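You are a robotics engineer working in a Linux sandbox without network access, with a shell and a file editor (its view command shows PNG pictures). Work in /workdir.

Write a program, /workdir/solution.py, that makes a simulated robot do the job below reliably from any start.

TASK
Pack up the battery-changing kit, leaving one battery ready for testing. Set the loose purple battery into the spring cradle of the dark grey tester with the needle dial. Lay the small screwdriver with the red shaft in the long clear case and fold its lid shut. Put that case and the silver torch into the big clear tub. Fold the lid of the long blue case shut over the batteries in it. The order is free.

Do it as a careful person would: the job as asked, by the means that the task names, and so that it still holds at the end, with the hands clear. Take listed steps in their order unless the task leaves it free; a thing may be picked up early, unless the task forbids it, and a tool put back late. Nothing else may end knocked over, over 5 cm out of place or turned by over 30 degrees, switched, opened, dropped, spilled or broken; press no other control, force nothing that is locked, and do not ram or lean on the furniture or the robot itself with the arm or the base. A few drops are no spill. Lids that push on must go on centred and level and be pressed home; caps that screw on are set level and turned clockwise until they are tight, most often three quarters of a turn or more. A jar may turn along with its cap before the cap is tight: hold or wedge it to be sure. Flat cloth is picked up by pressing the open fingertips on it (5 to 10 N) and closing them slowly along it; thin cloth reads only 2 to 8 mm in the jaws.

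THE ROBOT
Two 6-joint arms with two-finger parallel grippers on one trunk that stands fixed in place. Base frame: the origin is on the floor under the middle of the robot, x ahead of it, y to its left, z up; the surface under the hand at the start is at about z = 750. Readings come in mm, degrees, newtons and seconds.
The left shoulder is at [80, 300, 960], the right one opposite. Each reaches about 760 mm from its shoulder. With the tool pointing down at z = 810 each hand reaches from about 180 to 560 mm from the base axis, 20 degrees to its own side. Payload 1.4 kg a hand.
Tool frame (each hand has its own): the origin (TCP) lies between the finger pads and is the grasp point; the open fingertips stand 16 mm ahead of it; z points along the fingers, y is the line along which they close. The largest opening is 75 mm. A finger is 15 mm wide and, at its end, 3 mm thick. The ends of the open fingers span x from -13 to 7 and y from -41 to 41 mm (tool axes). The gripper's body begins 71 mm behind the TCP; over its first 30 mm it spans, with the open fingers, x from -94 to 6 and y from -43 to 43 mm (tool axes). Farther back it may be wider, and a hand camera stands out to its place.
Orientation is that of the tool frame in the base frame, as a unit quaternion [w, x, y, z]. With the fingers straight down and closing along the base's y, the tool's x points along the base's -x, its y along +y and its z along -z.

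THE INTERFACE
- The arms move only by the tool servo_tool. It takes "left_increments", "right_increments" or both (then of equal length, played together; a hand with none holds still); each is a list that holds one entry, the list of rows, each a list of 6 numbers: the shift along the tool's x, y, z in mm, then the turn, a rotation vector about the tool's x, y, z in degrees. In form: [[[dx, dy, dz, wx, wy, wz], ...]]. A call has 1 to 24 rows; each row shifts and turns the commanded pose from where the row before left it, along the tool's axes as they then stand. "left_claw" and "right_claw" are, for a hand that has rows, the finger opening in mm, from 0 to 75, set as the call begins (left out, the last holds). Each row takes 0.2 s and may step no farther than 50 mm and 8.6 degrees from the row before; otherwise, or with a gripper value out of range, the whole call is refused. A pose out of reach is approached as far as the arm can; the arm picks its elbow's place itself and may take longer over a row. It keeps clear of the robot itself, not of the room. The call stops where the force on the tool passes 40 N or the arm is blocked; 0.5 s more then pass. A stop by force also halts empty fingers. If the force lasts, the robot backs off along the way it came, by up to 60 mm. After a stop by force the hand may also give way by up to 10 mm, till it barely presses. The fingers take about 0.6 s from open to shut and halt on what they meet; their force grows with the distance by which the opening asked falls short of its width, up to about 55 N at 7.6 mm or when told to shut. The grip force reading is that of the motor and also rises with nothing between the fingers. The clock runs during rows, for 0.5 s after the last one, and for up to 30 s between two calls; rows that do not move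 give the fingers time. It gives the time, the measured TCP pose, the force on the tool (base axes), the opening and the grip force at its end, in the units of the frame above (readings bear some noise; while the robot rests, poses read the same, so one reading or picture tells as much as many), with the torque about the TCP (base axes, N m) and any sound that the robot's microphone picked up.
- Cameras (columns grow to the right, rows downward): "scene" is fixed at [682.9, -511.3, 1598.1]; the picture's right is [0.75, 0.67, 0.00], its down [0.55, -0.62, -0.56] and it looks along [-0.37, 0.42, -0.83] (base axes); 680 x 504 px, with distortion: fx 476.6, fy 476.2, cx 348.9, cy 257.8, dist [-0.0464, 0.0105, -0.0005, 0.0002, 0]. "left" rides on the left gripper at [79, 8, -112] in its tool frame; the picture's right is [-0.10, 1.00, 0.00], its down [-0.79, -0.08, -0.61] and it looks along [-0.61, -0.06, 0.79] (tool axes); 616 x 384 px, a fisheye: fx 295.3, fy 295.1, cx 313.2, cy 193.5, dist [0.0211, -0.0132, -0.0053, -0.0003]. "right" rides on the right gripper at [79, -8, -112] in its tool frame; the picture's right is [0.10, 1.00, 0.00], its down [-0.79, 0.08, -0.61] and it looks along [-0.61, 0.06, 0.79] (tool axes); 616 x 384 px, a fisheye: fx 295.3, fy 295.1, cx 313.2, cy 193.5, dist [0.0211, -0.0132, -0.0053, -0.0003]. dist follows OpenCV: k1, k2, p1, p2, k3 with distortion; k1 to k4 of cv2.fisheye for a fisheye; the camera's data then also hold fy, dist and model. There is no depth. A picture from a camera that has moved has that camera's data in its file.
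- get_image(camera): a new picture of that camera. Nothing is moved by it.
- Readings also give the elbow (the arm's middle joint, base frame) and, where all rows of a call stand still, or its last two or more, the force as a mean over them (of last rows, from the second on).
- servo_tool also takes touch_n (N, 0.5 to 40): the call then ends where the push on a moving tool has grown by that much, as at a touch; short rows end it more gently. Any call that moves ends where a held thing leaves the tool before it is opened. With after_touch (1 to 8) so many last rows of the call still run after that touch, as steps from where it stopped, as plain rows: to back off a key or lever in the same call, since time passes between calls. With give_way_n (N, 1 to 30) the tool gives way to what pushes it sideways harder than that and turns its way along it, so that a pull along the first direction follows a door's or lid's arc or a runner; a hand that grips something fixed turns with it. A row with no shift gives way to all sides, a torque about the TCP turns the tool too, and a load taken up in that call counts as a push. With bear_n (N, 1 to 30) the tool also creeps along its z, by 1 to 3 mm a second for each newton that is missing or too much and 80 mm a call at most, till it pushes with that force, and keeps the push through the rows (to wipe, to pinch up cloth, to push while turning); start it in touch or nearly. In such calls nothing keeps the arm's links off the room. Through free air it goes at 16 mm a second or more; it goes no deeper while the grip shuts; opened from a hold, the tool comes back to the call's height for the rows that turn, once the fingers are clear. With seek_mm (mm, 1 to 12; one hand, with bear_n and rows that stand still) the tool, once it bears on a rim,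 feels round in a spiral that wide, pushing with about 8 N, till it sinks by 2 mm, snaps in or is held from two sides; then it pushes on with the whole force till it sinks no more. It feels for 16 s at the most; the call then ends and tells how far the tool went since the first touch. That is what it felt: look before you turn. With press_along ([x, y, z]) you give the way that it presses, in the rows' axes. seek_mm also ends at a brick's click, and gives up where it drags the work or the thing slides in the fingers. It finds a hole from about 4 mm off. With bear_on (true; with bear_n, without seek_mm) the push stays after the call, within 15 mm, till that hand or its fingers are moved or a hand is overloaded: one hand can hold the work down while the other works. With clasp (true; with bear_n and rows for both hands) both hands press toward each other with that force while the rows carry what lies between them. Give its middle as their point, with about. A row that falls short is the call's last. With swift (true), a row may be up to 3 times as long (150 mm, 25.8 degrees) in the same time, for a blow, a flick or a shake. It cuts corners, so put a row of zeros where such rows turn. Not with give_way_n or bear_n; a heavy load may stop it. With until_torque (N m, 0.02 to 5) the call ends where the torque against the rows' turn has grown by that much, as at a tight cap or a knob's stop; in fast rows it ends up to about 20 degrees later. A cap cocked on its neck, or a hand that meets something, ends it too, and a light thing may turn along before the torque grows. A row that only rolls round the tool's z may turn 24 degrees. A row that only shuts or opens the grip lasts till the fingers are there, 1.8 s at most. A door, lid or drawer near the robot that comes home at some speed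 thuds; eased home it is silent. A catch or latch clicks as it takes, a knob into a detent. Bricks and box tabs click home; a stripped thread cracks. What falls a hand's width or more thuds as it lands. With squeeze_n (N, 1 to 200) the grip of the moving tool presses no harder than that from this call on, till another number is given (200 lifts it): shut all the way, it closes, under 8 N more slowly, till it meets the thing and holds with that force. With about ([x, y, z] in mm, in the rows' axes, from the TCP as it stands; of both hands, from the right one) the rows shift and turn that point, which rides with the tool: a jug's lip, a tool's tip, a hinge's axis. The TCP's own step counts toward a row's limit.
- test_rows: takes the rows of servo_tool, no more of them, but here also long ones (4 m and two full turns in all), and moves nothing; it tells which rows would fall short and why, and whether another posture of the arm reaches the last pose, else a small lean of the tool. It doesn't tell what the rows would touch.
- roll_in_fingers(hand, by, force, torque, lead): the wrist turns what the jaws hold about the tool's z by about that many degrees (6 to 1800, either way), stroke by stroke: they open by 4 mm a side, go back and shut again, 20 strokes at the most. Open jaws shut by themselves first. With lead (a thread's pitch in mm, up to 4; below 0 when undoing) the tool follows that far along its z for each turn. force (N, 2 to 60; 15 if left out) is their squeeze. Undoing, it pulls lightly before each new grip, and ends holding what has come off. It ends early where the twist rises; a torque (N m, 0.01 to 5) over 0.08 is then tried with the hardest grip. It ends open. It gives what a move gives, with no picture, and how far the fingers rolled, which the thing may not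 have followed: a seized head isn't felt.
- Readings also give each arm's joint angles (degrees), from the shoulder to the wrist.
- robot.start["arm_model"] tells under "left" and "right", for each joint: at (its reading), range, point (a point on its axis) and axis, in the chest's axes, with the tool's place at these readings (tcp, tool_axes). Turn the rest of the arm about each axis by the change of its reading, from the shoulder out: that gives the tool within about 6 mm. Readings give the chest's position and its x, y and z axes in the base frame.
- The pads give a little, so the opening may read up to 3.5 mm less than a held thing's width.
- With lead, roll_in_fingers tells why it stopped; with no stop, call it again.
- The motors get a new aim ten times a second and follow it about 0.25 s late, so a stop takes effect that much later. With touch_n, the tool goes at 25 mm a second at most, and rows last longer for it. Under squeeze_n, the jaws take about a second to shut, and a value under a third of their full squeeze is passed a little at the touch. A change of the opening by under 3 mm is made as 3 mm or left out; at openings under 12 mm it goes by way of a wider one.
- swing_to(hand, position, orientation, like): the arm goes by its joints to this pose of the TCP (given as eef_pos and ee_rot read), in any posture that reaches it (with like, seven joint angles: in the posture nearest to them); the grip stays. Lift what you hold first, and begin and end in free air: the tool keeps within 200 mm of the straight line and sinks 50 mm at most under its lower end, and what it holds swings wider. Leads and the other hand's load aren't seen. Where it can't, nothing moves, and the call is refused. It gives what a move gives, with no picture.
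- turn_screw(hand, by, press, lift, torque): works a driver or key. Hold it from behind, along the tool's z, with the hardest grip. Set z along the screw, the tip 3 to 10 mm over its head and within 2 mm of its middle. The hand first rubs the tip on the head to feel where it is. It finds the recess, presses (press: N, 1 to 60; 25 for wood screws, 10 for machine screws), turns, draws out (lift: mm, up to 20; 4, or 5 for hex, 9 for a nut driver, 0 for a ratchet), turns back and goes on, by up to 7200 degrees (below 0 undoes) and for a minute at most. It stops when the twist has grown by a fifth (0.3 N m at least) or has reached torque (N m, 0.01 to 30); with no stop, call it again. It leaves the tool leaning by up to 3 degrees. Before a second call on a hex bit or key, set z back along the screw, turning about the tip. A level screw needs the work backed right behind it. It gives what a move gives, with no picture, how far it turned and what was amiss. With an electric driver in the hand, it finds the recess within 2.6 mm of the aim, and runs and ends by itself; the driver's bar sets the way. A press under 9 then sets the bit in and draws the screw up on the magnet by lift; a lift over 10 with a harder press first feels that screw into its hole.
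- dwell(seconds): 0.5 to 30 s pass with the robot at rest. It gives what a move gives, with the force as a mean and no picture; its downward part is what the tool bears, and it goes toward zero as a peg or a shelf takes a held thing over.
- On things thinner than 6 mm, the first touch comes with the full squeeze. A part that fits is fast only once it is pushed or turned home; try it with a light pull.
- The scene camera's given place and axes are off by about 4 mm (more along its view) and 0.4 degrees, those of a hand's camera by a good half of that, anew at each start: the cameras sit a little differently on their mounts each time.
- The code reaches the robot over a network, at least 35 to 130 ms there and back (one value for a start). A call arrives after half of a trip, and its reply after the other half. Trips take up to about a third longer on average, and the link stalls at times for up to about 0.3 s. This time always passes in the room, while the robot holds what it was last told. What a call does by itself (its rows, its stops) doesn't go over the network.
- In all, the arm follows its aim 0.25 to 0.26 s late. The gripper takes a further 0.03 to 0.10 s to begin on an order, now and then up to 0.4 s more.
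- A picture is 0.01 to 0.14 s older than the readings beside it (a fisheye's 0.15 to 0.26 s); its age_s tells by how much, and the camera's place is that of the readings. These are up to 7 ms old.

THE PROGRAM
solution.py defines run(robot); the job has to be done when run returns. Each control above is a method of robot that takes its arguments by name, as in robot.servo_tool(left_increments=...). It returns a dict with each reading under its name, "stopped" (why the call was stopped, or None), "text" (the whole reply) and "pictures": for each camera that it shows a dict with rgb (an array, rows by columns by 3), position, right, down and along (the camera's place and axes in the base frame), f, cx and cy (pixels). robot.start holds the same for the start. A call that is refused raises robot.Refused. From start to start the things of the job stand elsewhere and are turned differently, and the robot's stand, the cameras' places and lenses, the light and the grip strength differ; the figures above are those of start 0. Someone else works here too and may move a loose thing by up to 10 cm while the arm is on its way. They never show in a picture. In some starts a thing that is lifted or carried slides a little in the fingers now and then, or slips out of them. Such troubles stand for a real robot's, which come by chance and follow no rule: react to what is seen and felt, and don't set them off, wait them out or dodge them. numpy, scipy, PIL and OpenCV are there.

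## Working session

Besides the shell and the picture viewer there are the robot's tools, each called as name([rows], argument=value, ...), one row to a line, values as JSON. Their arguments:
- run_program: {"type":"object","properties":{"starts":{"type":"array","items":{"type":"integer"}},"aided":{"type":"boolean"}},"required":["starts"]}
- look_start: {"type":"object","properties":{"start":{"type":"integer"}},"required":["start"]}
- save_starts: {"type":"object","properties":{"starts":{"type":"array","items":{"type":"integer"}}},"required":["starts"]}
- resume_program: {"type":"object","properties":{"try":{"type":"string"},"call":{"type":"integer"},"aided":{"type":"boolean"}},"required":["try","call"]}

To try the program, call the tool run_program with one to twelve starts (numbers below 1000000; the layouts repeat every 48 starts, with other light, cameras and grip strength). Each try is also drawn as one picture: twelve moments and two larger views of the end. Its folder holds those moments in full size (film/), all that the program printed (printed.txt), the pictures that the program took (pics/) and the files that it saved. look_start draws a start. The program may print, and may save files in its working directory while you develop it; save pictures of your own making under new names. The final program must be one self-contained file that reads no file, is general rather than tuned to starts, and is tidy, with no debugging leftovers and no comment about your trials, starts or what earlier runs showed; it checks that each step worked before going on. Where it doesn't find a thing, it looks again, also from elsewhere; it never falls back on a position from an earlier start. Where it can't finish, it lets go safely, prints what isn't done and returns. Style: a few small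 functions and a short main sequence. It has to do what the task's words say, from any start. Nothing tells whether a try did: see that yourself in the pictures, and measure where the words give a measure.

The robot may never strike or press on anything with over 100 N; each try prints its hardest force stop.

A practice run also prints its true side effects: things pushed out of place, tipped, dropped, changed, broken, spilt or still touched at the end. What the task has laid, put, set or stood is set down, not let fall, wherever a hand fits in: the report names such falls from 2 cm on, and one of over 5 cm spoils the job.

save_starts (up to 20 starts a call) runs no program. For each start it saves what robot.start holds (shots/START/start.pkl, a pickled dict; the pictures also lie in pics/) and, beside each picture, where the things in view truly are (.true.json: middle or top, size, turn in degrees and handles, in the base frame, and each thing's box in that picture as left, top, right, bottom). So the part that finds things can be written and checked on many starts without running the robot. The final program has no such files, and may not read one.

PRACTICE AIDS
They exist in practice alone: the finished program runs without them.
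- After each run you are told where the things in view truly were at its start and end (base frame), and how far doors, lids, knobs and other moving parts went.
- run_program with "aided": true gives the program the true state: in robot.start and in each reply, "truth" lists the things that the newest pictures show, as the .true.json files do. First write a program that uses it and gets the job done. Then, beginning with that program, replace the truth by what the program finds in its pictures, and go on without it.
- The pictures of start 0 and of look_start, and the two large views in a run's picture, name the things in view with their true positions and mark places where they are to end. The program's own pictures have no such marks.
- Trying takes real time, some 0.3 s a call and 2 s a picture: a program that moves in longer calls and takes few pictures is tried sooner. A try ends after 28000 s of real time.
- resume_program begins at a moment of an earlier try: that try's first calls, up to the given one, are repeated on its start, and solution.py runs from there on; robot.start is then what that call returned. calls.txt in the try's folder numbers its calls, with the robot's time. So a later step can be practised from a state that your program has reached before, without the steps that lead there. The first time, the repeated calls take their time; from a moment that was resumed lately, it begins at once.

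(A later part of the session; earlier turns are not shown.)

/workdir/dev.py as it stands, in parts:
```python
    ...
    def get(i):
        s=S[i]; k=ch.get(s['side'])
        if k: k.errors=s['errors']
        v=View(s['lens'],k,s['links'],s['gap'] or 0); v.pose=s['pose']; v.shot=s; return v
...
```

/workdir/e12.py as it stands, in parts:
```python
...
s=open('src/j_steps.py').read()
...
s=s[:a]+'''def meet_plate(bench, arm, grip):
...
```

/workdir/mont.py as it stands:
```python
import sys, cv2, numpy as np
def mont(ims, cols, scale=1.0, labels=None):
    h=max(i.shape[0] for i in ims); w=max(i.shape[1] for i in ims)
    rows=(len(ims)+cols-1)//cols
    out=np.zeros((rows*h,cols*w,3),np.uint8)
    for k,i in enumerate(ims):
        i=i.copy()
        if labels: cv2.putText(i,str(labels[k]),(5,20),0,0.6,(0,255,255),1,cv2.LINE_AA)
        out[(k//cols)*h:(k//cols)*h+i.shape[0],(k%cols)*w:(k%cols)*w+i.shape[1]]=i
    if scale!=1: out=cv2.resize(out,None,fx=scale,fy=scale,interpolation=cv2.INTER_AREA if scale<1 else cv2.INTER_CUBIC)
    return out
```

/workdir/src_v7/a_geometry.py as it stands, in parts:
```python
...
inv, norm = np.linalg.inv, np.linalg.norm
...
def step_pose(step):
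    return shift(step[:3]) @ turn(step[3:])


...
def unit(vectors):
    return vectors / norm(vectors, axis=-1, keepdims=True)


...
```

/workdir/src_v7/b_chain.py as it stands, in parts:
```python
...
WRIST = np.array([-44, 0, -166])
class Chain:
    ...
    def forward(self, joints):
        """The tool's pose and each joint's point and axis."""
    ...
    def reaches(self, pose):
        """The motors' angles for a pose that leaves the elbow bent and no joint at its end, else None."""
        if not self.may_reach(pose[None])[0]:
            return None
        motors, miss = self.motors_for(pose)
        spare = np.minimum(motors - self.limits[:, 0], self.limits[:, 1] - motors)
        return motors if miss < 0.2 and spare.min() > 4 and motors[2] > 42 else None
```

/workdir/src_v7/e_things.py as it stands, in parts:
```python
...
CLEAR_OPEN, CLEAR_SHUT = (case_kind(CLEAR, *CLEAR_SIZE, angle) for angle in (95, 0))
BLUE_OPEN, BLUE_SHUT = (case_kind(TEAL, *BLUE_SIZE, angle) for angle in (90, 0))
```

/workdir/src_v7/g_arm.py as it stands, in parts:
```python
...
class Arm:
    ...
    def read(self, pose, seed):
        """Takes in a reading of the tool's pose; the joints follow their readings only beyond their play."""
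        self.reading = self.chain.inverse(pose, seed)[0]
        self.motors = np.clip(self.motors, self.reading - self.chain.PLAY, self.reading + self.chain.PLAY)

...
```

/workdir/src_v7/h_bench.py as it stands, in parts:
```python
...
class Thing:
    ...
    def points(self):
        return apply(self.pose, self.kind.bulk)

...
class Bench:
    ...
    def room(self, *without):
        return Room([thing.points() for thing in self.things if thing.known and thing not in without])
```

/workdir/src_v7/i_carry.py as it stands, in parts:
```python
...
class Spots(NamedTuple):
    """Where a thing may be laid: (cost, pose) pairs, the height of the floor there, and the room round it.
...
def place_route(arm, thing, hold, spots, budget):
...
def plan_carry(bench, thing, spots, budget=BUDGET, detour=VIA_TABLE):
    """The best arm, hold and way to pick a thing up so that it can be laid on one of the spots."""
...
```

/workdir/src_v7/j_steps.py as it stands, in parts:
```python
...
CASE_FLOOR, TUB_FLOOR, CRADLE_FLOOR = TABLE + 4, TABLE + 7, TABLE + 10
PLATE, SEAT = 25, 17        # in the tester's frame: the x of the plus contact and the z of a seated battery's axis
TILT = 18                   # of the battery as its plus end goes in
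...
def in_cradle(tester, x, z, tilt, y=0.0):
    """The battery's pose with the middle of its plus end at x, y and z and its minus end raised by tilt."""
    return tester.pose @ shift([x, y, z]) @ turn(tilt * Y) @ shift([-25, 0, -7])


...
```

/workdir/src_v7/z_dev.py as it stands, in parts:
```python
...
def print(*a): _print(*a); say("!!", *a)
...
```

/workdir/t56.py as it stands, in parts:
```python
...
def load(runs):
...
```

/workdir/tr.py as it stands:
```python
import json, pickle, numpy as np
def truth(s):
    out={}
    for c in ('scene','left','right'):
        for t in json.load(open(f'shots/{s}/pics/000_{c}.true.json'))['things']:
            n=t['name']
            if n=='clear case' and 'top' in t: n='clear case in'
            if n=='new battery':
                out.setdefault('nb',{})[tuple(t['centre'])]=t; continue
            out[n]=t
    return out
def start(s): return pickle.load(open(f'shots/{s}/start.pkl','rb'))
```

View /workdir/runs/039_start34/film.png

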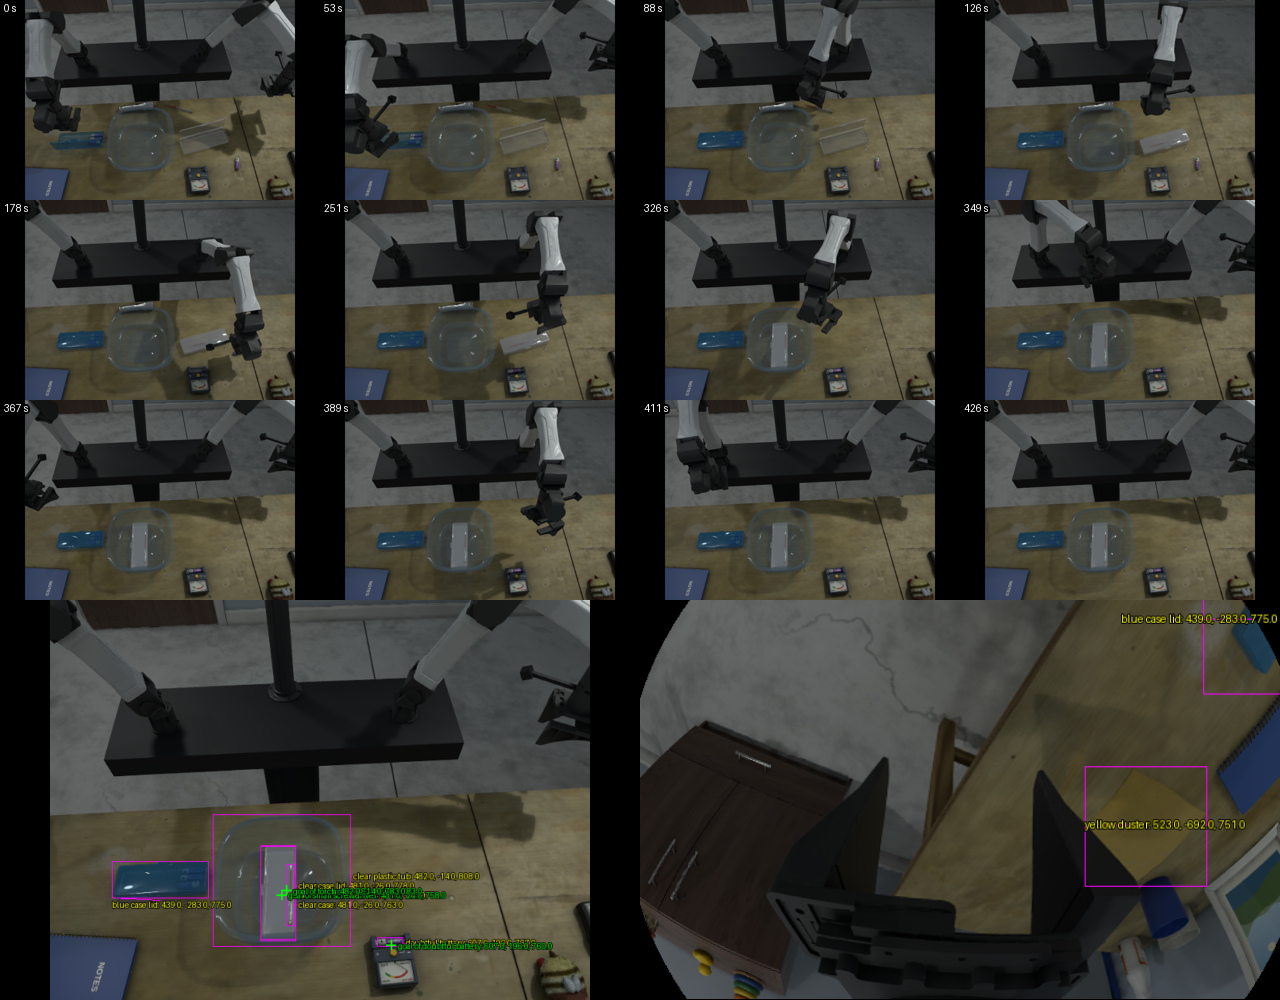

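```bash
cd /workdir; grep -n "== stow_torch" -A75 runs/039_start44/log.txt | grep -v "scene [0-9]" | sed -E 's/ own \[[^]]*\]//; s/ +/ /g' | cut -c1-215
```

```text
279:== stow_torch t 299.8 call 200
280- approach right torch holding None cost 0.0 goal (276.3 -203.4 770.0) x [ -4.2 -99.9 0. ] z [ 0. 0. -100.]
281- #201 t306.3 r (278.8 -200.9 909.6) z [ 1.3 0.2 -100. ] F [5.3 2.2 0.2] gap 75.0 0.2 
282- #202 t307.6 r (277.3 -202.1 908.0) z [ 1. 0.6 -100. ] F [3. 1.8 0.6] gap 75.0 0.1 
283- #203 t308.5 r (277.4 -202.2 908.1) z [ 1. 0.5 -100. ] F [ 0.6 -0.1 0.1] gap 75.0 0.1 
284- look 63 (#204) matches 82 0.2s
286- search ['TORCH'] (277.0 -182.6 750.0) yaw 86.8 agree 0.71 moved [-0.1 0.8 -0.8] 0.3s
287- #206 t310.4 r (277.3 -202.0 907.7) z [ 0.9 0.4 -100. ] F [ 0.3 0.4 -0.3] gap 75.0 0.0 
288- #207 t312.3 r (277.2 -202.1 907.7) z [ 0.9 0.4 -100. ] F [-0.1 0.3 0.7] gap 46.1 0.0 
289- #208 t314.6 r (276.1 -202.4 801.4) z [ 0.1 -0.1 -100. ] F [ 0.6 -0.2 1.6] gap 46.1 0.1 torch>351,-202,765,73/63
290- look 65 (#209) matches 9 0.2s
292- search ['TORCH'] (353.5 -191.9 750.0) yaw 73.2 agree 0.61 moved [ 76.5 -9.3 -13.7] 0.3s
293-!! stow_torch: the torch is not where it was
294- #211 t317.9 r (275.8 -204.0 907.4) z [ 0.2 0.5 -100. ] F [-1.2 0.1 -0.4] gap 46.1 0.0 
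295- #212 t320.7 r (457.2 -152.1 949.1) z [ 20.6 -11.1 -97.2] F [-4.9 -2. -1.8] gap 75.0 0.1 
296- look 67 (#213) matches 172 0.3s
297- #214 t323.8 r (253.3 -266.4 969.3) z [-22.1 -4.6 -97.4] F [3.2 0.9 0.9] gap 75.0 0.1 
298- look 68 (#215) matches 274 0.3s
300- search ['TORCH'] (352.4 -197.4 750.0) yaw 73.6 agree 0.66 moved [-1.1 -5.5 0.5] 0.8s
301- approach right torch holding None cost 1.3 goal (338.9 -241.0 771.0) x [-23.8 -95.3 -18.7] z [ 25. 12.6 -96. ]
302- #217 t330.7 r (329.5 -244.4 912.8) z [ 25.4 12.5 -95.9] F [3.2 0.7 1.4] gap 75.0 0.1 
303- #218 t331.5 r (329.7 -244.2 912.7) z [ 25.5 12.6 -95.9] F [0.5 0.9 0.8] gap 75.0 0.1 
304- look 70 (#219) matches 99 0.2s
306- search ['TORCH'] (352.4 -196.2 750.0) yaw 73.2 agree 0.66 moved [-0. 1.2 -0.4] 0.3s
307- #221 t334.4 r (329.9 -244.2 912.8) z [ 25.4 12.7 -95.9] F [-0.4 0.1 0.9] gap 46.1 0.1 
308- #222 t336.6 r (331.2 -243.7 800.8) z [ 25.1 12.4 -96. ] F [0.4 0.4 2.5] gap 46.1 0.0 
309- look 72 (#223) matches 11 0.2s
311- search ['TORCH'] (352.7 -194.0 750.0) yaw 73.2 agree 0.58 moved [ 0.4 2.2 -0. ] 0.3s
312- #225 t338.4 r (330.0 -241.7 800.5) z [ 24.6 12.1 -96.2] F [ 4.1 0.3 -1.9] gap 46.1 0.1 
313- settled [-1. -0.3 -1.2 -0.1 0.3 -0.2] lag [ 0.4 -0.9 0.7 -0.1 0.4 0.3]
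314- #226 t339.8 r (332.4 -238.2 770.3) z [ 23.4 11.5 -96.5] F [-1.1 -0.8 4.1] gap 46.1 0.7 
315- #227 t340.7 r (333.1 -238.5 770.0) z [ 22.5 11.7 -96.7] F [-4.7 0.1 5.2] gap 46.1 0.2 
316- #228 t341.5 r (333.1 -238.7 770.1) z [ 22.6 11.9 -96.7] F [0.5 1.1 5.5] gap 46.1 0.1 
317- #229 t342.4 r (333.0 -238.8 770.1) z [ 22.6 11.9 -96.7] F [0.2 1.4 5.2] gap 46.1 0.1 
318- #230 t343.2 r (333.2 -239.3 770.1) z [ 22.8 11.6 -96.7] F [-0.5 2.4 7. ] gap 46.1 0.3 
319- settled [-5.8 -1.9 -0.8 -0.4 1.4 -0.2] lag [-0.2 0.8 0.4 -2.3 0.6 -0.9]
320-!! stow_torch: the jaws do not get round the torch
321- approach right torch holding None cost 1.5 goal (339.0 -237.4 771.0) x [-24.6 -95.1 -18.7] z [ 25.1 12.4 -96. ]
322- #231 t347.3 r (330.2 -246.5 911.4) z [ 25. 12.4 -96. ] F [-1.2 0.8 -2.3] gap 46.1 0.0 
323- #232 t349.1 r (331.8 -241.1 911.0) z [ 25. 12.4 -96. ] F [-0.5 -0.5 -0.4] gap 75.0 0.0 
324- #233 t350.0 r (331.7 -241.1 910.9) z [ 25. 12.4 -96. ] F [-1.8 -1.3 -1.1] gap 75.0 0.1 
325- look 74 (#234) matches 150 0.2s
327- search ['TORCH'] (352.0 -196.5 750.0) yaw 73.5 agree 0.64 moved [-0.7 -2.5 0.3] 0.3s
328- #236 t352.8 r (331.5 -241.2 910.9) z [ 25. 12.5 -96. ] F [-0.3 0.5 0.1] gap 46.1 0.1 
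329- #237 t355.1 r (328.5 -244.0 800.1) z [ 24.8 12.4 -96.1] F [0. 0.6 2.5] gap 46.1 0.1 
330- look 76 (#238) matches 29 0.2s
332- search ['TORCH'] (352.7 -194.2 750.0) yaw 73.4 agree 0.63 moved [ 0.7 2.3 -0. ] 0.3s
333- #240 t356.7 r (328.7 -241.8 799.5) z [ 24.3 12. -96.3] F [-1.8 -1.7 -0.4] gap 46.1 0.1 
334- #241 t357.6 r (331.3 -240.9 801.5) z [ 25.1 12.7 -96. ] F [ 1.1 0.6 -2.5] gap 46.1 0.2 
335- settled [ 0.1 0.8 -0.2 0.1 -0.1 0.2] lag [-0.5 -0.7 -0.5 0.4 -0.3 -0.2]
336- #242 t359.1 r (335.9 -239.2 770.4) z [ 23.7 12.2 -96.4] F [-3.9 -2.2 4.9] gap 46.1 0.0 
337- #243 t360.3 r (340.3 -237.5 771.4) z [ 25.6 12.1 -95.9] F [-0.5 1. 3.4] gap 46.1 0.0 
338- settled [ 1.1 0.1 0.4 -0.2 -0.4 0.1] lag [ 0.3 0.7 0. -0.5 0.2 0. ]
339- #244 t362.0 r (339.5 -236.7 770.5) z [ 25.3 12.6 -95.9] F [-1.5 0. 5.5] gap 45.9 0.1 
340- pressed [-0. -0. -2.] [ 0.4 1. 1.5 0.1 -0.2 0. ]
341- #245 t363.5 r (336.5 -236.8 768.8) z [ 24.4 12.8 -96.1] F [-0.2 0.5 4.1] gap 28.8 27.1 torch>349,-201,766,73/63
342- approach right tub holding torch cost 4.3 goal (455.4 -119.3 777.0) x [ 2.2 -98.2 -18.9] z [-18.1 18.2 -96.6]
343- #246 t365.8 r (327.9 -246.6 910.6) z [ 23.9 10.6 -96.5] F [-4.1 -0.2 -5.5] gap 28.3 29.0 torch>340,-212,902,72/52 | inhand [ -8.7 0.1 -11. ] yaw -1 span 52/43
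344- #247 t368.2 r (459.1 -125.8 907.8) z [ 0. 25.6 -96.7] F [-5.6 -2.8 -3.2] gap 28.3 29.5 torch>455,-89,903,93/65 | inhand [ -8.9 1.8 -10.2] yaw -1 span 65/55
345- #248 t369.1 r (459.2 -126.2 908.1) z [ 0.1 25.3 -96.7] F [ 8. 2.5 -0.2] gap 28.3 29.7 inhand [ -8.4 2.9 -10.4] yaw -1 span 64/54
346- look 78 (#249) matches 30 0.2s
348- search ['TUB'] (515.3 -54.8 750.0) yaw 3.4 agree 0.93 moved [-0.3 1.7 0.1] 0.0s
349- #251 t371.7 r (459.4 -124.9 808.3) z [-18.2 17.9 -96.7] F [-6. -2.8 -1.8] gap 28.3 29.6 torch>455,-88,801,92/60 | inhand [ -8.3 1.2 -10.6] yaw -1 span 60/43
350- look 80 (#252) matches 26 0.2s
352- search ['TUB'] (515.5 -56.0 750.0) yaw 3.4 agree 0.88 moved [ 0.2 -1.2 0. ] 0.2s
353- settled [-1.3 0.5 -0.4 -0.2 0.1 -0.3] lag [ 0.1 0.4 -0.9 0.6 -0.6 0.2]
354- #254 t373.9 r (456.3 -118.1 781.4) z [-18. 18.8 -96.6] F [-0.1 -2.1 3.4] gap 28.3 29.9 torch>450,-83,776,92/61 | inhand [-10.1 3.3 -9.4] yaw -1 span 61/44
```

run_program(starts=[45,46,47,82,52,50], aided=true)

```text
start 45: the program ran to its end; ended at 374 s after 266 calls; force stops 0; side effects: none; picture: runs/040_start45/film.png
truly, at the start (base frame, mm): doubtful battery middle [653.0, 196.0, 757.0], turned -163.0 degrees; tester cradle top [604.0, 84.0, 760.0], turned -90.0 degrees; small screwdriver middle [346.0, 63.0, 757.0], turned -170.0 degrees; clear case top [431.0, 205.0, 754.0], turned -125.0 degrees; clear case lid middle [466.0, 180.0, 804.0], turned to 95.0 degrees (shut 0.0, open 95.0); clear case middle [431.0, 205.0, 759.0], turned -125.0 degrees; clear plastic tub middle [488.0, -109.0, 808.0], turned -1.0 degrees; torch middle [280.0, -252.0, 772.0], turned -96.0 degrees; blue case lid middle [483.0, -403.0, 808.0], turned to 90.0 degrees (shut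 0.0, open 95.0); new battery middle [420.0, -337.0, 761.0], turned -88.0 degrees; new battery middle [436.0, -339.0, 761.0], turned -91.0 degrees; new battery middle [453.0, -345.0, 761.0], turned 94.0 degrees; blue case middle [440.0, -403.0, 760.0], turned -90.0 degrees; tester cradle spring middle [604.0, 109.0, 767.0], slid to -0.0 (shut 0.0, open 6.0); notebook middle [630.0, -480.0, 756.0], turned -6.0 degrees; test button middle [628.0, 87.0, 773.0], slid to -0.0 (shut 0.0, open 3.0)
truly, at the end (base frame, mm): doubtful battery middle [608.0, 79.0, 767.0], turned -87.0 degrees; tester cradle top [607.0, 79.0, 760.0], turned -88.0 degrees; small screwdriver middle [475.0, -111.0, 765.0], turned -91.0 degrees; clear case top [499.0, -109.0, 758.0], turned -91.0 degrees; clear case lid middle [498.0, -109.0, 778.0], turned to -0.0 degrees (shut 0.0, open 95.0); clear case middle [499.0, -109.0, 763.0], turned -91.0 degrees; clear plastic tub middle [488.0, -109.0, 808.0], turned -1.0 degrees; torch middle [420.0, -108.0, 776.0], turned 89.0 degrees; blue case lid middle [439.0, -403.0, 775.0], turned to -0.0 degrees (shut 0.0, open 95.0); blue case middle [440.0, -403.0, 760.0], turned -90.0 degrees; new battery middle [420.0, -337.0, 761.0], turned -88.0 degrees; yellow duster middle [523.0, -742.0, 751.0], its own corners [[413.0, -649.0, 751.0], [428.0, -846.0, 752.0], [626.0, -831.0, 752.0], [611.0, -635.0, 752.0]], 100% lying open; new battery middle [436.0, -339.0, 761.0], turned -91.0 degrees; new battery middle [453.0, -345.0, 761.0], turned 94.0 degrees
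truly, parts that move: clear case lid turns from 0 (shut) to 95 (open) degrees: 95 at the start, -0 to 95.3 on the way, -0 at the end; blue case lid turns from 0 (shut) to 95 (open) degrees: 90 at the start, -0 to 90 on the way, -0 at the end; tester cradle spring slides from 0 (shut) to 6 (open) mm: -0 at the start, -0 to 3.6 on the way, 2.8 at the end; test button slides from 0 (shut) to 3 (open) mm: -0 at the start, -0 to -0 on the way, -0 at the end; reverse button slides from 0 (shut) to 2 (open) mm: -0 at the start, -0 to -0 on the way, -0 at the end; forward button slides from 0 (shut) to 2 (open) mm: -0 at the start, -0 to -0 on the way, -0 at the end; tester needle turns from -50 (shut) to 50 (open) degrees: -50 at the start, -50 to -50 on the way, -50 at the end; pink case lid turns from 0 (shut) to 95 (open) degrees: -0 at the start, -0 to -0 on the way, -0 at the end

start 46: the program ran to its end; ended at 341 s after 243 calls; force stops 0; side effects: none; picture: runs/040_start46/film.png
truly, at the start (base frame, mm): doubtful battery middle [449.0, 289.0, 757.0], turned -167.0 degrees; tester cradle top [554.0, 153.0, 760.0], turned -90.0 degrees; small screwdriver middle [271.0, 300.0, 757.0], turned -145.0 degrees; clear case top [400.0, 186.0, 754.0], turned 0.0 degrees; clear case lid middle [400.0, 229.0, 804.0], turned to 95.0 degrees (shut 0.0, open 95.0); clear case middle [400.0, 186.0, 759.0], turned 0.0 degrees; clear plastic tub middle [510.0, -52.0, 808.0], turned 81.0 degrees; torch middle [304.0, -108.0, 772.0], turned -84.0 degrees; blue case lid middle [433.0, -334.0, 808.0], turned to 90.0 degrees (shut 0.0, open 95.0); new battery middle [403.0, -276.0, 761.0], turned 94.0 degrees; new battery middle [386.0, -270.0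, 761.0], turned -91.0 degrees; new battery middle [370.0, -268.0, 761.0], turned -88.0 degrees; blue case middle [390.0, -334.0, 760.0], turned -90.0 degrees; tester cradle spring middle [554.0, 178.0, 767.0], slid to -0.0 (shut 0.0, open 6.0); test button middle [578.0, 156.0, 773.0], slid to -0.0 (shut 0.0, open 3.0); battery tester middle [590.0, 156.0, 764.0], turned -90.0 degrees
truly, at the end (base frame, mm): doubtful battery middle [560.0, 147.0, 767.0], turned -87.0 degrees; tester cradle top [559.0, 147.0, 760.0], turned -87.0 degrees; small screwdriver middle [508.0, -62.0, 765.0], turned -8.0 degrees; clear case top [512.0, -40.0, 759.0], turned 171.0 degrees; clear case lid middle [512.0, -39.0, 779.0], turned to -0.0 degrees (shut 0.0, open 95.0); clear case middle [512.0, -40.0, 764.0], turned 171.0 degrees; clear plastic tub middle [510.0, -52.0, 808.0], turned 81.0 degrees; torch middle [513.0, -120.0, 776.0], turned 175.0 degrees; blue case lid middle [389.0, -334.0, 775.0], turned to -0.0 degrees (shut 0.0, open 95.0); yellow duster middle [473.0, -742.0, 751.0], its own corners [[363.0, -649.0, 751.0], [378.0, -846.0, 752.0], [576.0, -831.0, 752.0], [561.0, -635.0, 752.0]], 100% lying open; blue case middle [390.0, -334.0, 760.0], turned -90.0 degrees; new battery middle [370.0, -268.0, 761.0], turned -88.0 degrees; new battery middle [386.0, -270.0, 761.0], turned -91.0 degrees; new battery middle [403.0, -276.0, 761.0], turned 94.0 degrees; plastic pot plant middle [564.0, 684.0, 823.0], turned -90.0 degrees; remote control middle [562.0, 590.0, 763.0], turned -86.0 degrees
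truly, parts that move: clear case lid turns from 0 (shut) to 95 (open) degrees: 95 at the start, -0 to 95 on the way, -0 at the end; blue case lid turns from 0 (shut) to 95 (open) degrees: 90 at the start, -0 to 90 on the way, -0 at the end; tester cradle spring slides from 0 (shut) to 6 (open) mm: -0 at the start, -0 to 3.6 on the way, 2.8 at the end; test button slides from 0 (shut) to 3 (open) mm: -0 at the start, -0 to -0 on the way, -0 at the end; reverse button slides from 0 (shut) to 2 (open) mm: -0 at the start, -0 to -0 on the way, -0 at the end; forward button slides from 0 (shut) to 2 (open) mm: -0 at the start, -0 to -0 on the way, -0 at the end; tester needle turns from -50 (shut) to 50 (open) degrees: -50 at the start, -50 to -50 on the way, -50 at the end; pink case lid turns from 0 (shut) to 95 (open) degrees: -0 at the start, -0 to -0 on the way, -0 at the end

start 47: the program ran to its end; ended at 377 s after 263 calls; force stops 0; side effects: none; picture: runs/040_start47/film.png
truly, at the start (base frame, mm): doubtful battery middle [663.0, 173.0, 757.0], turned 111.0 degrees; tester cradle top [604.0, 61.0, 760.0], turned -90.0 degrees; small screwdriver middle [295.0, 43.0, 757.0], turned 120.0 degrees; clear case top [449.0, 120.0, 754.0], turned -125.0 degrees; clear case lid middle [484.0, 95.0, 804.0], turned to 95.0 degrees (shut 0.0, open 95.0); clear case middle [449.0, 120.0, 759.0], turned -125.0 degrees; clear plastic tub middle [544.0, -162.0, 808.0], turned 91.0 degrees; torch middle [324.0, -303.0, 772.0], turned -123.0 degrees; blue case lid middle [483.0, -426.0, 808.0], turned to 90.0 degrees (shut 0.0, open 95.0); new battery middle [420.0, -360.0, 761.0], turned -88.0 degrees; new battery middle [436.0, -362.0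, 761.0], turned -91.0 degrees; new battery middle [453.0, -368.0, 761.0], turned 94.0 degrees; blue case middle [440.0, -426.0, 760.0], turned -90.0 degrees; remote control middle [612.0, 540.0, 763.0], turned -86.0 degrees; notebook middle [630.0, -530.0, 756.0], turned -6.0 degrees; test button middle [628.0, 64.0, 773.0], slid to -0.0 (shut 0.0, open 3.0)
truly, at the end (base frame, mm): doubtful battery middle [612.0, 48.0, 767.0], turned -85.0 degrees; tester cradle top [611.0, 48.0, 760.0], turned -83.0 degrees; small screwdriver middle [562.0, -160.0, 771.0], turned 91.0 degrees; clear case top [557.0, -162.0, 763.0], turned 90.0 degrees; clear case lid middle [557.0, -162.0, 784.0], turned to -0.0 degrees (shut 0.0, open 95.0); clear case middle [556.0, -162.0, 769.0], turned 90.0 degrees; clear plastic tub middle [544.0, -162.0, 808.0], turned 91.0 degrees; torch middle [477.0, -163.0, 776.0], turned 90.0 degrees; blue case lid middle [439.0, -426.0, 775.0], turned to -0.0 degrees (shut 0.0, open 95.0); blue case middle [440.0, -426.0, 760.0], turned -90.0 degrees; new battery middle [420.0, -360.0, 761.0], turned -88.0 degrees; new battery middle [436.0, -362.0, 761.0], turned -91.0 degrees; new battery middle [453.0, -368.0, 761.0], turned 94.0 degrees; yellow duster middle [523.0, -792.0, 751.0], its own corners [[413.0, -699.0, 751.0], [428.0, -896.0, 752.0], [626.0, -881.0, 752.0], [611.0, -685.0, 752.0]], 100% lying open
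truly, parts that move: clear case lid turns from 0 (shut) to 95 (open) degrees: 95 at the start, -0 to 95 on the way, -0 at the end; blue case lid turns from 0 (shut) to 95 (open) degrees: 90 at the start, -0 to 90 on the way, -0 at the end; test button slides from 0 (shut) to 3 (open) mm: -0 at the start, -0 to -0 on the way, -0 at the end; reverse button slides from 0 (shut) to 2 (open) mm: -0 at the start, -0 to -0 on the way, -0 at the end; forward button slides from 0 (shut) to 2 (open) mm: -0 at the start, -0 to -0 on the way, -0 at the end; tester cradle spring slides from 0 (shut) to 6 (open) mm: -0 at the start, -0 to 3.7 on the way, 3 at the end; tester needle turns from -50 (shut) to 50 (open) degrees: -50 at the start, -50 to -50 on the way, -50 at the end; pink case lid turns from 0 (shut) to 95 (open) degrees: -0 at the start, -0 to -0 on the way, -0 at the end

start 82: the program ran to its end; ended at 334 s after 242 calls; force stops 0; side effects: none; picture: runs/040_start82/film.png
truly, at the start (base frame, mm): doubtful battery middle [586.0, 380.0, 757.0], turned 166.0 degrees; tester cradle top [604.0, 204.0, 760.0], turned -90.0 degrees; small screwdriver middle [294.0, 162.0, 757.0], turned -111.0 degrees; clear case top [477.0, 258.0, 754.0], turned 103.0 degrees; clear case lid middle [435.0, 249.0, 804.0], turned to 95.0 degrees (shut 0.0, open 95.0); clear case middle [477.0, 258.0, 759.0], turned 103.0 degrees; clear plastic tub middle [480.0, -13.0, 808.0], turned -90.0 degrees; torch middle [282.0, -41.0, 772.0], turned 93.0 degrees; blue case lid middle [483.0, -283.0, 808.0], turned to 90.0 degrees (shut 0.0, open 95.0); blue case middle [440.0, -283.0, 760.0], turned -90.0 degrees; new battery middle [420.0, -217.0,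 761.0], turned -88.0 degrees; new battery middle [436.0, -219.0, 761.0], turned -91.0 degrees; new battery middle [453.0, -225.0, 761.0], turned 94.0 degrees; notebook middle [630.0, -430.0, 756.0], turned -6.0 degrees; remote control middle [612.0, 640.0, 763.0], turned -86.0 degrees; plastic pot plant middle [614.0, 734.0, 823.0], turned -90.0 degrees
truly, at the end (base frame, mm): doubtful battery middle [606.0, 194.0, 767.0], turned -88.0 degrees; tester cradle top [606.0, 194.0, 760.0], turned -88.0 degrees; small screwdriver middle [497.0, -16.0, 767.0], turned 179.0 degrees; clear case top [480.0, -40.0, 764.0], turned -1.0 degrees; clear case lid middle [480.0, -37.0, 784.0], turned to -0.0 degrees (shut 0.0, open 95.0); clear case middle [480.0, -39.0, 770.0], turned -1.0 degrees; clear plastic tub middle [480.0, -13.0, 808.0], turned -90.0 degrees; torch middle [473.0, 43.0, 776.0], turned -2.0 degrees; blue case lid middle [439.0, -283.0, 775.0], turned to -0.0 degrees (shut 0.0, open 95.0); yellow duster middle [523.0, -692.0, 751.0], its own corners [[413.0, -599.0, 751.0], [428.0, -796.0, 752.0], [626.0, -781.0, 752.0], [611.0, -585.0, 752.0]], 100% lying open
truly, parts that move: clear case lid turns from 0 (shut) to 95 (open) degrees: 95 at the start, -0 to 95.1 on the way, -0 at the end; blue case lid turns from 0 (shut) to 95 (open) degrees: 90 at the start, -0 to 90 on the way, -0 at the end; reverse button slides from 0 (shut) to 2 (open) mm: -0 at the start, -0 to -0 on the way, -0 at the end; tester cradle spring slides from 0 (shut) to 6 (open) mm: -0 at the start, -0 to 3.5 on the way, 2.8 at the end; test button slides from 0 (shut) to 3 (open) mm: -0 at the start, -0 to -0 on the way, -0 at the end; tester needle turns from -50 (shut) to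 50 (open) degrees: -50 at the start, -50 to -50 on the way, -50 at the end; forward button slides from 0 (shut) to 2 (open) mm: -0 at the start, -0 to -0 on the way, -0 at the end; pink case lid turns from 0 (shut) to 95 (open) degrees: -0 at the start, -0 to -0 on the way, -0 at the end

start 52: the program ran to its end; ended at 199 s after 129 calls; force stops 0; side effects: doubtful cell is still touched; picture: runs/040_start52/film.png
truly, at the start (base frame, mm): doubtful battery middle [709.0, 162.0, 757.0], turned 178.0 degrees; tester cradle top [654.0, -13.0, 760.0], turned -90.0 degrees; small screwdriver middle [401.0, -96.0, 757.0], turned 129.0 degrees; clear case top [431.0, 119.0, 754.0], turned -68.0 degrees; clear case lid middle [471.0, 135.0, 804.0], turned to 95.0 degrees (shut 0.0, open 95.0); clear case middle [431.0, 119.0, 759.0], turned -68.0 degrees; clear plastic tub middle [642.0, -234.0, 808.0], turned 0.0 degrees; torch middle [410.0, -276.0, 772.0], turned 98.0 degrees; blue case lid middle [533.0, -500.0, 808.0], turned to 90.0 degrees (shut 0.0, open 95.0); new battery middle [470.0, -434.0, 761.0], turned -88.0 degrees; new battery middle [486.0, -436.0, 761.0], turned -91.0 degrees; new battery middle [503.0, -442.0, 761.0], turned 94.0 degrees; blue case middle [490.0, -500.0, 760.0], turned -90.0 degrees; remote control middle [662.0, 540.0, 763.0], turned -86.0 degrees; notebook middle [680.0, -530.0, 756.0], turned -6.0 degrees; forward button middle [695.0, 551.0, 777.0], slid to -0.0 (shut 0.0, open 2.0)
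truly, at the end (base frame, mm): doubtful battery middle [545.0, 278.0, 757.0], turned -102.0 degrees; tester cradle top [654.0, -13.0, 760.0], turned -90.0 degrees; small screwdriver middle [421.0, 113.0, 761.0], turned -69.0 degrees; clear case top [429.0, 118.0, 754.0], turned -68.0 degrees; clear case lid middle [429.0, 118.0, 774.0], turned to -0.0 degrees (shut 0.0, open 95.0); clear case middle [429.0, 118.0, 759.0], turned -68.0 degrees; clear plastic tub middle [642.0, -234.0, 808.0], turned 0.0 degrees; torch middle [410.0, -276.0, 772.0], turned 98.0 degrees; blue case lid middle [489.0, -500.0, 775.0], turned to -0.0 degrees (shut 0.0, open 95.0); test button middle [678.0, -10.0, 773.0], slid to -0.0 (shut 0.0, open 3.0); battery tester middle [690.0, -10.0, 764.0], turned -90.0 degrees; blue case middle [490.0, -500.0, 760.0], turned -90.0 degrees; new battery middle [470.0, -434.0, 761.0], turned -88.0 degrees; new battery middle [486.0, -436.0, 761.0], turned -91.0 degrees; new battery middle [503.0, -442.0, 761.0], turned 94.0 degrees
truly, parts that move: clear case lid turns from 0 (shut) to 95 (open) degrees: 95 at the start, -0 to 95 on the way, -0 at the end; blue case lid turns from 0 (shut) to 95 (open) degrees: 90 at the start, -0 to 90 on the way, -0 at the end; forward button slides from 0 (shut) to 2 (open) mm: -0 at the start, -0 to -0 on the way, -0 at the end; test button slides from 0 (shut) to 3 (open) mm: -0 at the start, -0 to -0 on the way, -0 at the end; reverse button slides from 0 (shut) to 2 (open) mm: -0 at the start, -0 to -0 on the way, -0 at the end; tester cradle spring slides from 0 (shut) to 6 (open) mm: -0 at the start, -0 to -0 on the way, -0 at the end
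Traceback (most recent call last):
  File "solution.py", line 1932, in run
    else: _run(robot)
          ~~~~^^^^^^^
  File "solution.py", line 1797, in run
    if attempt(bench, step):
       ~~~~~~~^^^^^^^^^^^^^
  File "solution.py", line 1923, in attempt
    say("==", step.__name__, "t", bench.robot.t, "call", CALLS[0]); return _attempt(bench, step, *a, **k)
                                                                           ~~~~~~~~^^^^^^^^^^^^^^^^^^^^^^
  File "solution.py", line 1786, in attempt
    step(bench)
    ~~~~^^^^^^^
  File "solution.py", line 1756, in load_battery
    insert_battery(bench)
    ~~~~~~~~~~~~~~^^^^^^^
  File "solution.py", line 1681, in insert_battery
    goal = approach(bench, arm, tester, place_route(arm, battery, arm.hold, spots, np.inf))
  File "solution.py", line 1890, in approach
    say(" approach", arm.side, thing and thing.name, "holding", arm.held and arm.held.name, _route(route)); return _approach(bench, arm, thing, route, *a, **k)
                                                                                                                   ~~~~~~~~~^^^^^^^^^^^^^^^^^^^^^^^^^^^^^^^^^^^
  File "solution.py", line 1320, in approach
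    arm.swing(arm.chain.motors_for(route.top)[0], claw=None if arm.held else 75)
                                   ^^^^^^^^^
AttributeError: 'NoneType' object has no attribute 'top'

start 50: the program ran to its end; ended at 367 s after 263 calls; force stops 0; side effects: none; picture: runs/040_start50/film.png
truly, at the start (base frame, mm): doubtful battery middle [597.0, 215.0, 757.0], turned -172.0 degrees; tester cradle top [654.0, 106.0, 760.0], turned -90.0 degrees; small screwdriver middle [372.0, 181.0, 757.0], turned 69.0 degrees; clear case top [487.0, 257.0, 754.0], turned -80.0 degrees; clear case lid middle [529.0, 265.0, 804.0], turned to 95.0 degrees (shut 0.0, open 95.0); clear case middle [487.0, 257.0, 759.0], turned -80.0 degrees; clear plastic tub middle [587.0, -113.0, 808.0], turned 88.0 degrees; torch middle [314.0, -159.0, 772.0], turned 84.0 degrees; blue case lid middle [533.0, -381.0, 808.0], turned to 90.0 degrees (shut 0.0, open 95.0); new battery middle [470.0, -315.0, 761.0], turned -88.0 degrees; new battery middle [486.0, -317.0, 761.0], turned -91.0 degrees; new battery middle [503.0, -323.0, 761.0], turned 94.0 degrees; blue case middle [490.0, -381.0, 760.0], turned -90.0 degrees; test button middle [678.0, 109.0, 773.0], slid to -0.0 (shut 0.0, open 3.0); notebook middle [680.0, -480.0, 756.0], turned -6.0 degrees; battery tester middle [690.0, 109.0, 764.0], turned -90.0 degrees
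truly, at the end (base frame, mm): doubtful battery middle [654.0, 96.0, 767.0], turned -87.0 degrees; tester cradle top [653.0, 96.0, 760.0], turned -87.0 degrees; small screwdriver middle [591.0, -106.0, 770.0], turned 88.0 degrees; clear case top [616.0, -109.0, 772.0], turned -92.0 degrees; clear case lid middle [609.0, -109.0, 791.0], turned to -0.0 degrees (shut 0.0, open 95.0); clear case middle [614.0, -109.0, 777.0], turned -92.0 degrees; clear plastic tub middle [592.0, -109.0, 808.0], turned 87.0 degrees; torch middle [547.0, -107.0, 776.0], turned -94.0 degrees; blue case lid middle [489.0, -381.0, 775.0], turned to -0.0 degrees (shut 0.0, open 95.0); blue case middle [490.0, -381.0, 760.0], turned -90.0 degrees; new battery middle [470.0, -315.0, 761.0], turned -88.0 degrees; new battery middle [486.0, -317.0, 761.0], turned -91.0 degrees; yellow duster middle [573.0, -742.0, 751.0], its own corners [[463.0, -649.0, 751.0], [478.0, -846.0, 752.0], [676.0, -831.0, 752.0], [661.0, -635.0, 752.0]], 100% lying open
truly, parts that move: clear case lid turns from 0 (shut) to 95 (open) degrees: 95 at the start, -0 to 95.1 on the way, -0 at the end; blue case lid turns from 0 (shut) to 95 (open) degrees: 90 at the start, -0 to 90 on the way, -0 at the end; test button slides from 0 (shut) to 3 (open) mm: -0 at the start, -0 to -0 on the way, -0 at the end; reverse button slides from 0 (shut) to 2 (open) mm: -0 at the start, -0 to -0 on the way, -0 at the end; forward button slides from 0 (shut) to 2 (open) mm: -0 at the start, -0 to -0 on the way, -0 at the end; tester cradle spring slides from 0 (shut) to 6 (open) mm: -0 at the start, -0 to 3.6 on the way, 2.8 at the end; tester needle turns from -50 (shut) to 50 (open) degrees: -50 at the start, -50 to -50 on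 the way, -50 at the end; pink case lid turns from 0 (shut) to 95 (open) degrees: -0 at the start, -0 to -0 on the way, -0 at the end
```

```bash
cd /workdir; grep -n "== load_battery" -A75 runs/040_start52/log.txt | grep -E "approach|==|!!|settled|gap 1[234]|pressed" | sed -E 's/ own \[[^]]*\]//; s/ +/ /g; s/ lag \[[^]]*\]//' | cut -c1-215 | head -40
```

```text
111:== load_battery t 136.5 call 86
112- approach left battery holding None cost 0.0 goal (687.9 163.0 766.3) x [-74.3 -2.3 -66.9] z [ 66.9 2.1 -74.3]
123- settled [ 0.7 0.2 1.3 0. 0.1 -0.6]
128- settled [ 0.8 -1. -0.1 -0.1 -0. -0.3]
130- #100 t158.2 l (690.2 161.7 767.8) z [ 67. -2.6 -74.2] F [ 6.8 -1.3 0.7] gap 13.0 27.7 
131- approach left None holding battery cost 0.1 goal (544.7 261.1 767.8) x [-12.9 -73.1 -67. ] z [ 11.6 66. -74.2]
132- #101 t160.7 l (595.9 158.3 902.8) z [ 67. 1.9 -74.2] F [ 7.5 -1.6 0.8] gap 13.0 27.9 battery>615,158,892,-179/16 | inhand [0.1 0.8 0. ] yaw -1 span 16/14
133- #102 t164.5 l (460.3 199.3 905.9) z [ 10.4 66.4 -74. ] F [-2.3 2.2 -0.6] gap 13.0 27.6 battery>464,217,895,-100/16 | inhand [ 1.2 0.8 -0.1] yaw -0 span 16/14
134- #103 t165.3 l (460.4 199.2 906.0) z [ 10.6 66.4 -74.1] F [ 0.6 -0.9 0.2] gap 13.0 27.4 inhand [ 1.1 0.7 -0.2] yaw -0 span 16/14
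137- #106 t168.4 l (539.7 239.4 791.6) z [ 10.7 66. -74.4] F [-5.8 1.9 1.2] gap 13.0 27.6 battery>542,257,781,-100/16 | inhand [ 1.5 -0.6 0.3] yaw -0 span 16/14
138- settled [-1.3 -0.5 -0. -0. 0.4 0.3]
139- #107 t170.1 l (544.9 260.7 767.4) z [ 11.7 66.1 -74.2] F [-2.2 0. 1.5] gap 13.0 27.7 battery>547,278,757,-100/16 | inhand [ 1.8 -1. 0.4] yaw 0 span 16/14
140- settled [ 0.2 -0.4 -0.4 0.1 0.3 -0.4]
141- #108 t171.1 l (544.9 260.7 767.6) z [ 11.7 66.1 -74.2] F [1.3 0. 0. ] gap 13.0 27.1 
145- approach left battery holding None cost 0.0 goal (550.8 297.4 768.6) x [ 19.7 90.6 -37.5] z [ -8. -36.6 -92.7]
161- settled [-0.3 0.2 -1.1 0. 0.2 0.3]
165- settled [-0.7 -0.5 0.2 0.1 0.3 -0.3]
167- #129 t198.9 l (549.9 298.1 767.9) z [ -9. -36.1 -92.8] F [-1.5 -0.1 0.4] gap 13.2 27.1 battery>545,278,757,-102/16
168- approach left tester holding battery NONE
169-!! Traceback (most recent call last):
177- say("==", step.__name__, "t", bench.robot.t, "call", CALLS[0]); return _attempt(bench, step, *a, **k)
186- goal = approach(bench, arm, tester, place_route(arm, battery, arm.hold, spots, np.inf))
```

```bash
cd /workdir && awk '/^== stow_case/{f=1} f' runs/040_start50/log.txt | grep -E "approach|==|!!|case>|tub>" | sed -E 's/ own \[[^]]*\]//; s/ +/ /g; s/ lag \[[^]]*\]//; s/screwdriver>[^|]*\| //' | cut -c1-235 | head -40
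```

```text
== stow_case t 245.2 call 173
 approach left clear case holding None cost 0.0 goal (491.5 228.6 772.0) x [-17.5 98.5 0. ] z [ 0. 0. -100.]
 approach left None holding clear case cost 0.0 goal (360.9 97.6 773.3) x [-50. 86.6 -0. ] z [ 0. -0. -100.]
 #189 t269.1 l (490.6 228.9 903.3) z [ -0.3 0.1 -100. ] F [-0.4 0.7 -3.9] gap 67.7 29.9 case>487,257,889,-80/20 | inhand [-2.4 1.4 -0.5] yaw -0 span 20/27
 #190 t271.5 l (359.6 97.3 911.4) z [ -0.1 -0.6 -100. ] F [ 4.3 -2.3 -0.3] gap 67.7 29.9 case>347,121,898,-60/20 | inhand [-1.1 0.9 0.5] yaw 0 span 20/27
 #194 t275.2 l (360.8 96.9 805.9) z [ 0.2 0.2 -100. ] F [ 0.3 -0.5 1.6] gap 67.7 29.6 case>349,121,793,-60/19 | inhand [-1. 1.7 0.9] yaw 0 span 19/26
 #195 t276.8 l (360.5 96.7 773.3) z [ -0.1 -0.1 -100. ] F [0. 0.7 1.5] gap 67.7 30.0 case>348,120,760,-60/20 | inhand [-0.6 0.8 0.5] yaw 0 span 20/26
 approach right clear case holding None cost 0.0 goal (359.2 97.5 771.9) x [-49.4 84.8 -19.1] z [ 9.6 -16.5 -98.2]
 approach right tub holding clear case cost 7.2 goal (605.6 -140.1 789.9) x [ 10.8 97.8 -18.1] z [ 31. -20.6 -92.8]
 #215 t305.7 r (355.0 101.1 910.7) z [ 21.9 -0.4 -97.6] F [5. 7.2 0.1] gap 67.7 29.2 case>345,126,898,-59/47 | inhand [-1.1 1.2 -1.7] yaw 0 span 47/55
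 #216 t308.7 r (571.5 -143.9 924.5) z [ 32.5 -20.5 -92.3] F [-2.4 -0.7 -0.2] gap 67.7 28.6 case>580,-118,912,-92/42 | inhand [-2. 2.5 -0.7] yaw 1 span 42/48
 #220 t312.0 r (593.9 -132.9 818.6) z [ 30.3 -20.7 -93. ] F [-6.1 -2.8 -0.1] gap 67.7 28.7 case>601,-106,806,-92/41 | inhand [-3. 1.7 -0.2] yaw 0 span 41/47
 #223 t313.3 r (596.0 -131.8 819.7) z [ 30.8 -20.4 -92.9] F [-12.8 -4.9 0.1] gap 67.7 28.6 case>604,-105,807,-92/41 | tub>588,-110,808,88/116 | inhand [-2.9 2.6 -0.7] yaw 0 span 41/47
 #224 t315.0 r (608.2 -137.3 794.1) z [ 32. -20.2 -92.6] F [1.1 0.6 0.8] gap 67.7 28.4 case>615,-109,781,-91/41 | tub>592,-109,808,87/116 | inhand [-4.3 1.1 -0.7] yaw 1 span 41/47
 #225 t315.8 r (607.4 -137.1 790.2) z [ 31.6 -19.6 -92.8] F [4.3 2.8 1.3] gap 67.7 28.6 case>615,-109,777,-92/41 | inhand [-4. 1.7 -1.2] yaw 0 span 41/49
== state stow_torch at call 229
== stow_torch t 320.3 call 229
 approach right torch holding None cost 0.0 goal (311.2 -181.1 770.0) x [ -8.3 -99.7 0. ] z [ 0. 0. -100.]
 approach right tub holding torch cost 0.5 goal (543.0 -90.7 777.2) x [ 4. 99.9 0.3] z [ 0. 0.3 -100. ]
== state return_tub at call 262
== return_tub t 361.4 call 262
== state stand_clear at call 262
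== stand_clear t 361.4 call 262
```

```bash
cd /workdir && cat dev.py | head -40; cat > t73.py <<'EOF'
exec(open("dev.py").read())
st,shots=pickle.load(open('runs/040_start52/shots.pkl','rb'))
class R: start=st
b=Bench(R)
last=[s for s in shots if s['side']=='left'][-1]
b.arms[0].chain.errors=last['errors']
for t in b.things:
    t.pose=last['things'].get(t.name); t.known=t.pose is not None
b.clear_case.kind=CLEAR_SHUT; b.blue_case.kind=BLUE_SHUT
tester,battery=b.tester,b.battery
spots = Spots([(0, in_cradle(tester, PLATE - 6, SEAT + 3, TILT))], CRADLE_FLOOR, b.room(battery), in_cradle(tester, PLATE + 6, SEAT + 2, 3), ((0, 42), (2, 36)), station=-6)
b.arms=b.arms[:1]
plan=plan_carry(b,battery,spots); arm=plan.arm
print(plan.cost, plan.hold.round(2))
r=place_route(arm,battery,plan.hold,spots,np.inf); print(r.cost, arm.chain.reaches(r.goal), arm.chain.reaches(r.near), arm.chain.reaches(r.top))
for d in np.vstack([np.eye(6)*[3,3,3,2,2,2],-np.eye(6)*[3,3,3,2,2,2]]):
    r=place_route(arm,battery,plan.hold@step_pose(d),spots,np.inf); print(d, r and round(r.cost,1))
for j3 in (30,35,38,42,46):
    q=np.array([0,40,j3,30,90,0.]); p=arm.chain.forward(q)[0][None]; c=arm.chain
    wrists = p[:, :3, :3] @ WRIST + p[:, :3, 3] - c.points[0]; outward = unit(wrists * [1, 1, 0]); across = np.cross(Z, outward)
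    ll = unit(p[:, :3, 2] - across * np.sum(across * p[:, :3, 2], 1, keepdims=True)); print(j3,norm(wrists - 74 * ll - 20 * outward - 41 * Z, axis=1))
EOF
python3 t73.py
```

```text
import glob,pickle,time,sys,json
for f in sorted(glob.glob('/workdir/src/[a-y]_*.py')): exec(compile(open(f).read(),f,'exec'))
from mont import mont
np.set_printoptions(precision=2,suppress=True,linewidth=200)
def bright(i,g=0.7): return np.clip(255*(i/255.)**g,0,255).astype(np.uint8)[...,::-1].copy()
def old_views(run):
    st,sc,log=pickle.load(open(run+'/log.pkl','rb'))
    ch={h:Chain(st,h) for h in ('left','right')}; V=[View(sc['pictures']['scene'])]
    for h,r,p,c in log:
        k=ch[h]; q,_=k.inverse(camera_pose(p)@inv(k.mount),np.array(r[h+'_joint angles'])[k.used]); qc,_=k.inverse(c,q)
        V.append(View(p,k,q+k.sag(q)-k.PLAY*np.tanh((qc-q)/0.1))); V[-1].q=q; V[-1].lag=qc-q
    return st,list(ch.values()),V
import geo
from tr import truth,start
def onplane(v,uv,z): return geo.onplane(v.lens,v.pose,uv,z)
def button(v,c):
    uv=v.project(np.array(c,float)); H,W=v.red.shape
    if not(10<uv[0]<W-10 and 10<uv[1]<H-10): return None
    m=((v.blue<-0.45)&(v.light>-0.5)).astype(np.uint8); n,l,s,ce=cv2.connectedComponentsWithStats(m)
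    ok=[i for i in range(1,n) if s[i,4]>6 and norm(onplane(v,ce[i],c[2])-c)<40]
    if not ok: return None
    i=max(ok,key=lambda i:-v.blue[l==i].min())
    return (onplane(v,ce[i],c[2]-1)-c)[:2]
def calibrated(run):
    st,ch,V=old_views(run); [find_fingertips(k,[v for v in V if v.chain is k][:6]) for k in ch]; C=Calibration(ch,V); return st,ch,V,C
def plane(v,F,xs,ys,z,img=None):
    P=apply(F,lattice(xs,ys,[z])).reshape(len(xs),len(ys),3)
    return sample(v.rgb if img is None else img,v.project(P))
def loadposes(f):
    V=[]
    for l,p in pickle.load(open(f,'rb')): V.append(View(l)); V[-1].pose=p
    return V
def gridded(img,xs,ys,every=5,k=1,lab=10):
    img=np.ascontiguousarray(img); o=img.copy()
    for i,x in enumerate(xs):
        if abs(x/every-round(x/every))<1e-4:
            cv2.line(o,(0,i*k),(o.shape[1],i*k),(0,255,0),1)
            if round(x)%lab==0: cv2.putText(img,'%d'%round(x),(0,i*k+4),0,0.4,(0,255,255),1); cv2.putText(o,'%d'%round(x),(0,i*k+4),0,0.4,(0,255,255),1)
    for j,y in enumerate(ys):
        if abs(y/every-round(y/every))<1e-4:
6.556626199193289 [[ -0.93   0.    -0.37 -13.91]
 [  0.     1.     0.     0.  ]
 [  0.37   0.    -0.93  18.12]
 [  0.     0.     0.     1.  ]]
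5.306626199193289 [ 33.24  73.39  42.59  26.01 101.99 -72.74] [ 33.93  64.2   55.23  22.7  102.4  -72.17] [ 34.2   49.21  60.36  32.62 102.56 -71.95]
[3. 0. 0. 0. 0. 0.] 10.1
[0. 3. 0. 0. 0. 0.] 6.7
[0. 0. 3. 0. 0. 0.] None
[0. 0. 0. 2. 0. 0.] None
[0. 0. 0. 0. 2. 0.] 5.6
[0. 0. 0. 0. 0. 2.] None
[-3. -0. -0. -0. -0. -0.] None
[-0. -3. -0. -0. -0. -0.] None
[-0. -0. -3. -0. -0. -0.] 3.8
[-0. -0. -0. -2. -0. -0.] 5.3
[-0. -0. -0. -0. -2. -0.] None
[-0. -0. -0. -0. -0. -2.] 5.1
30 [511.17]
35 [507.5]
38 [504.83]
42 [500.74]
46 [496.03]
```

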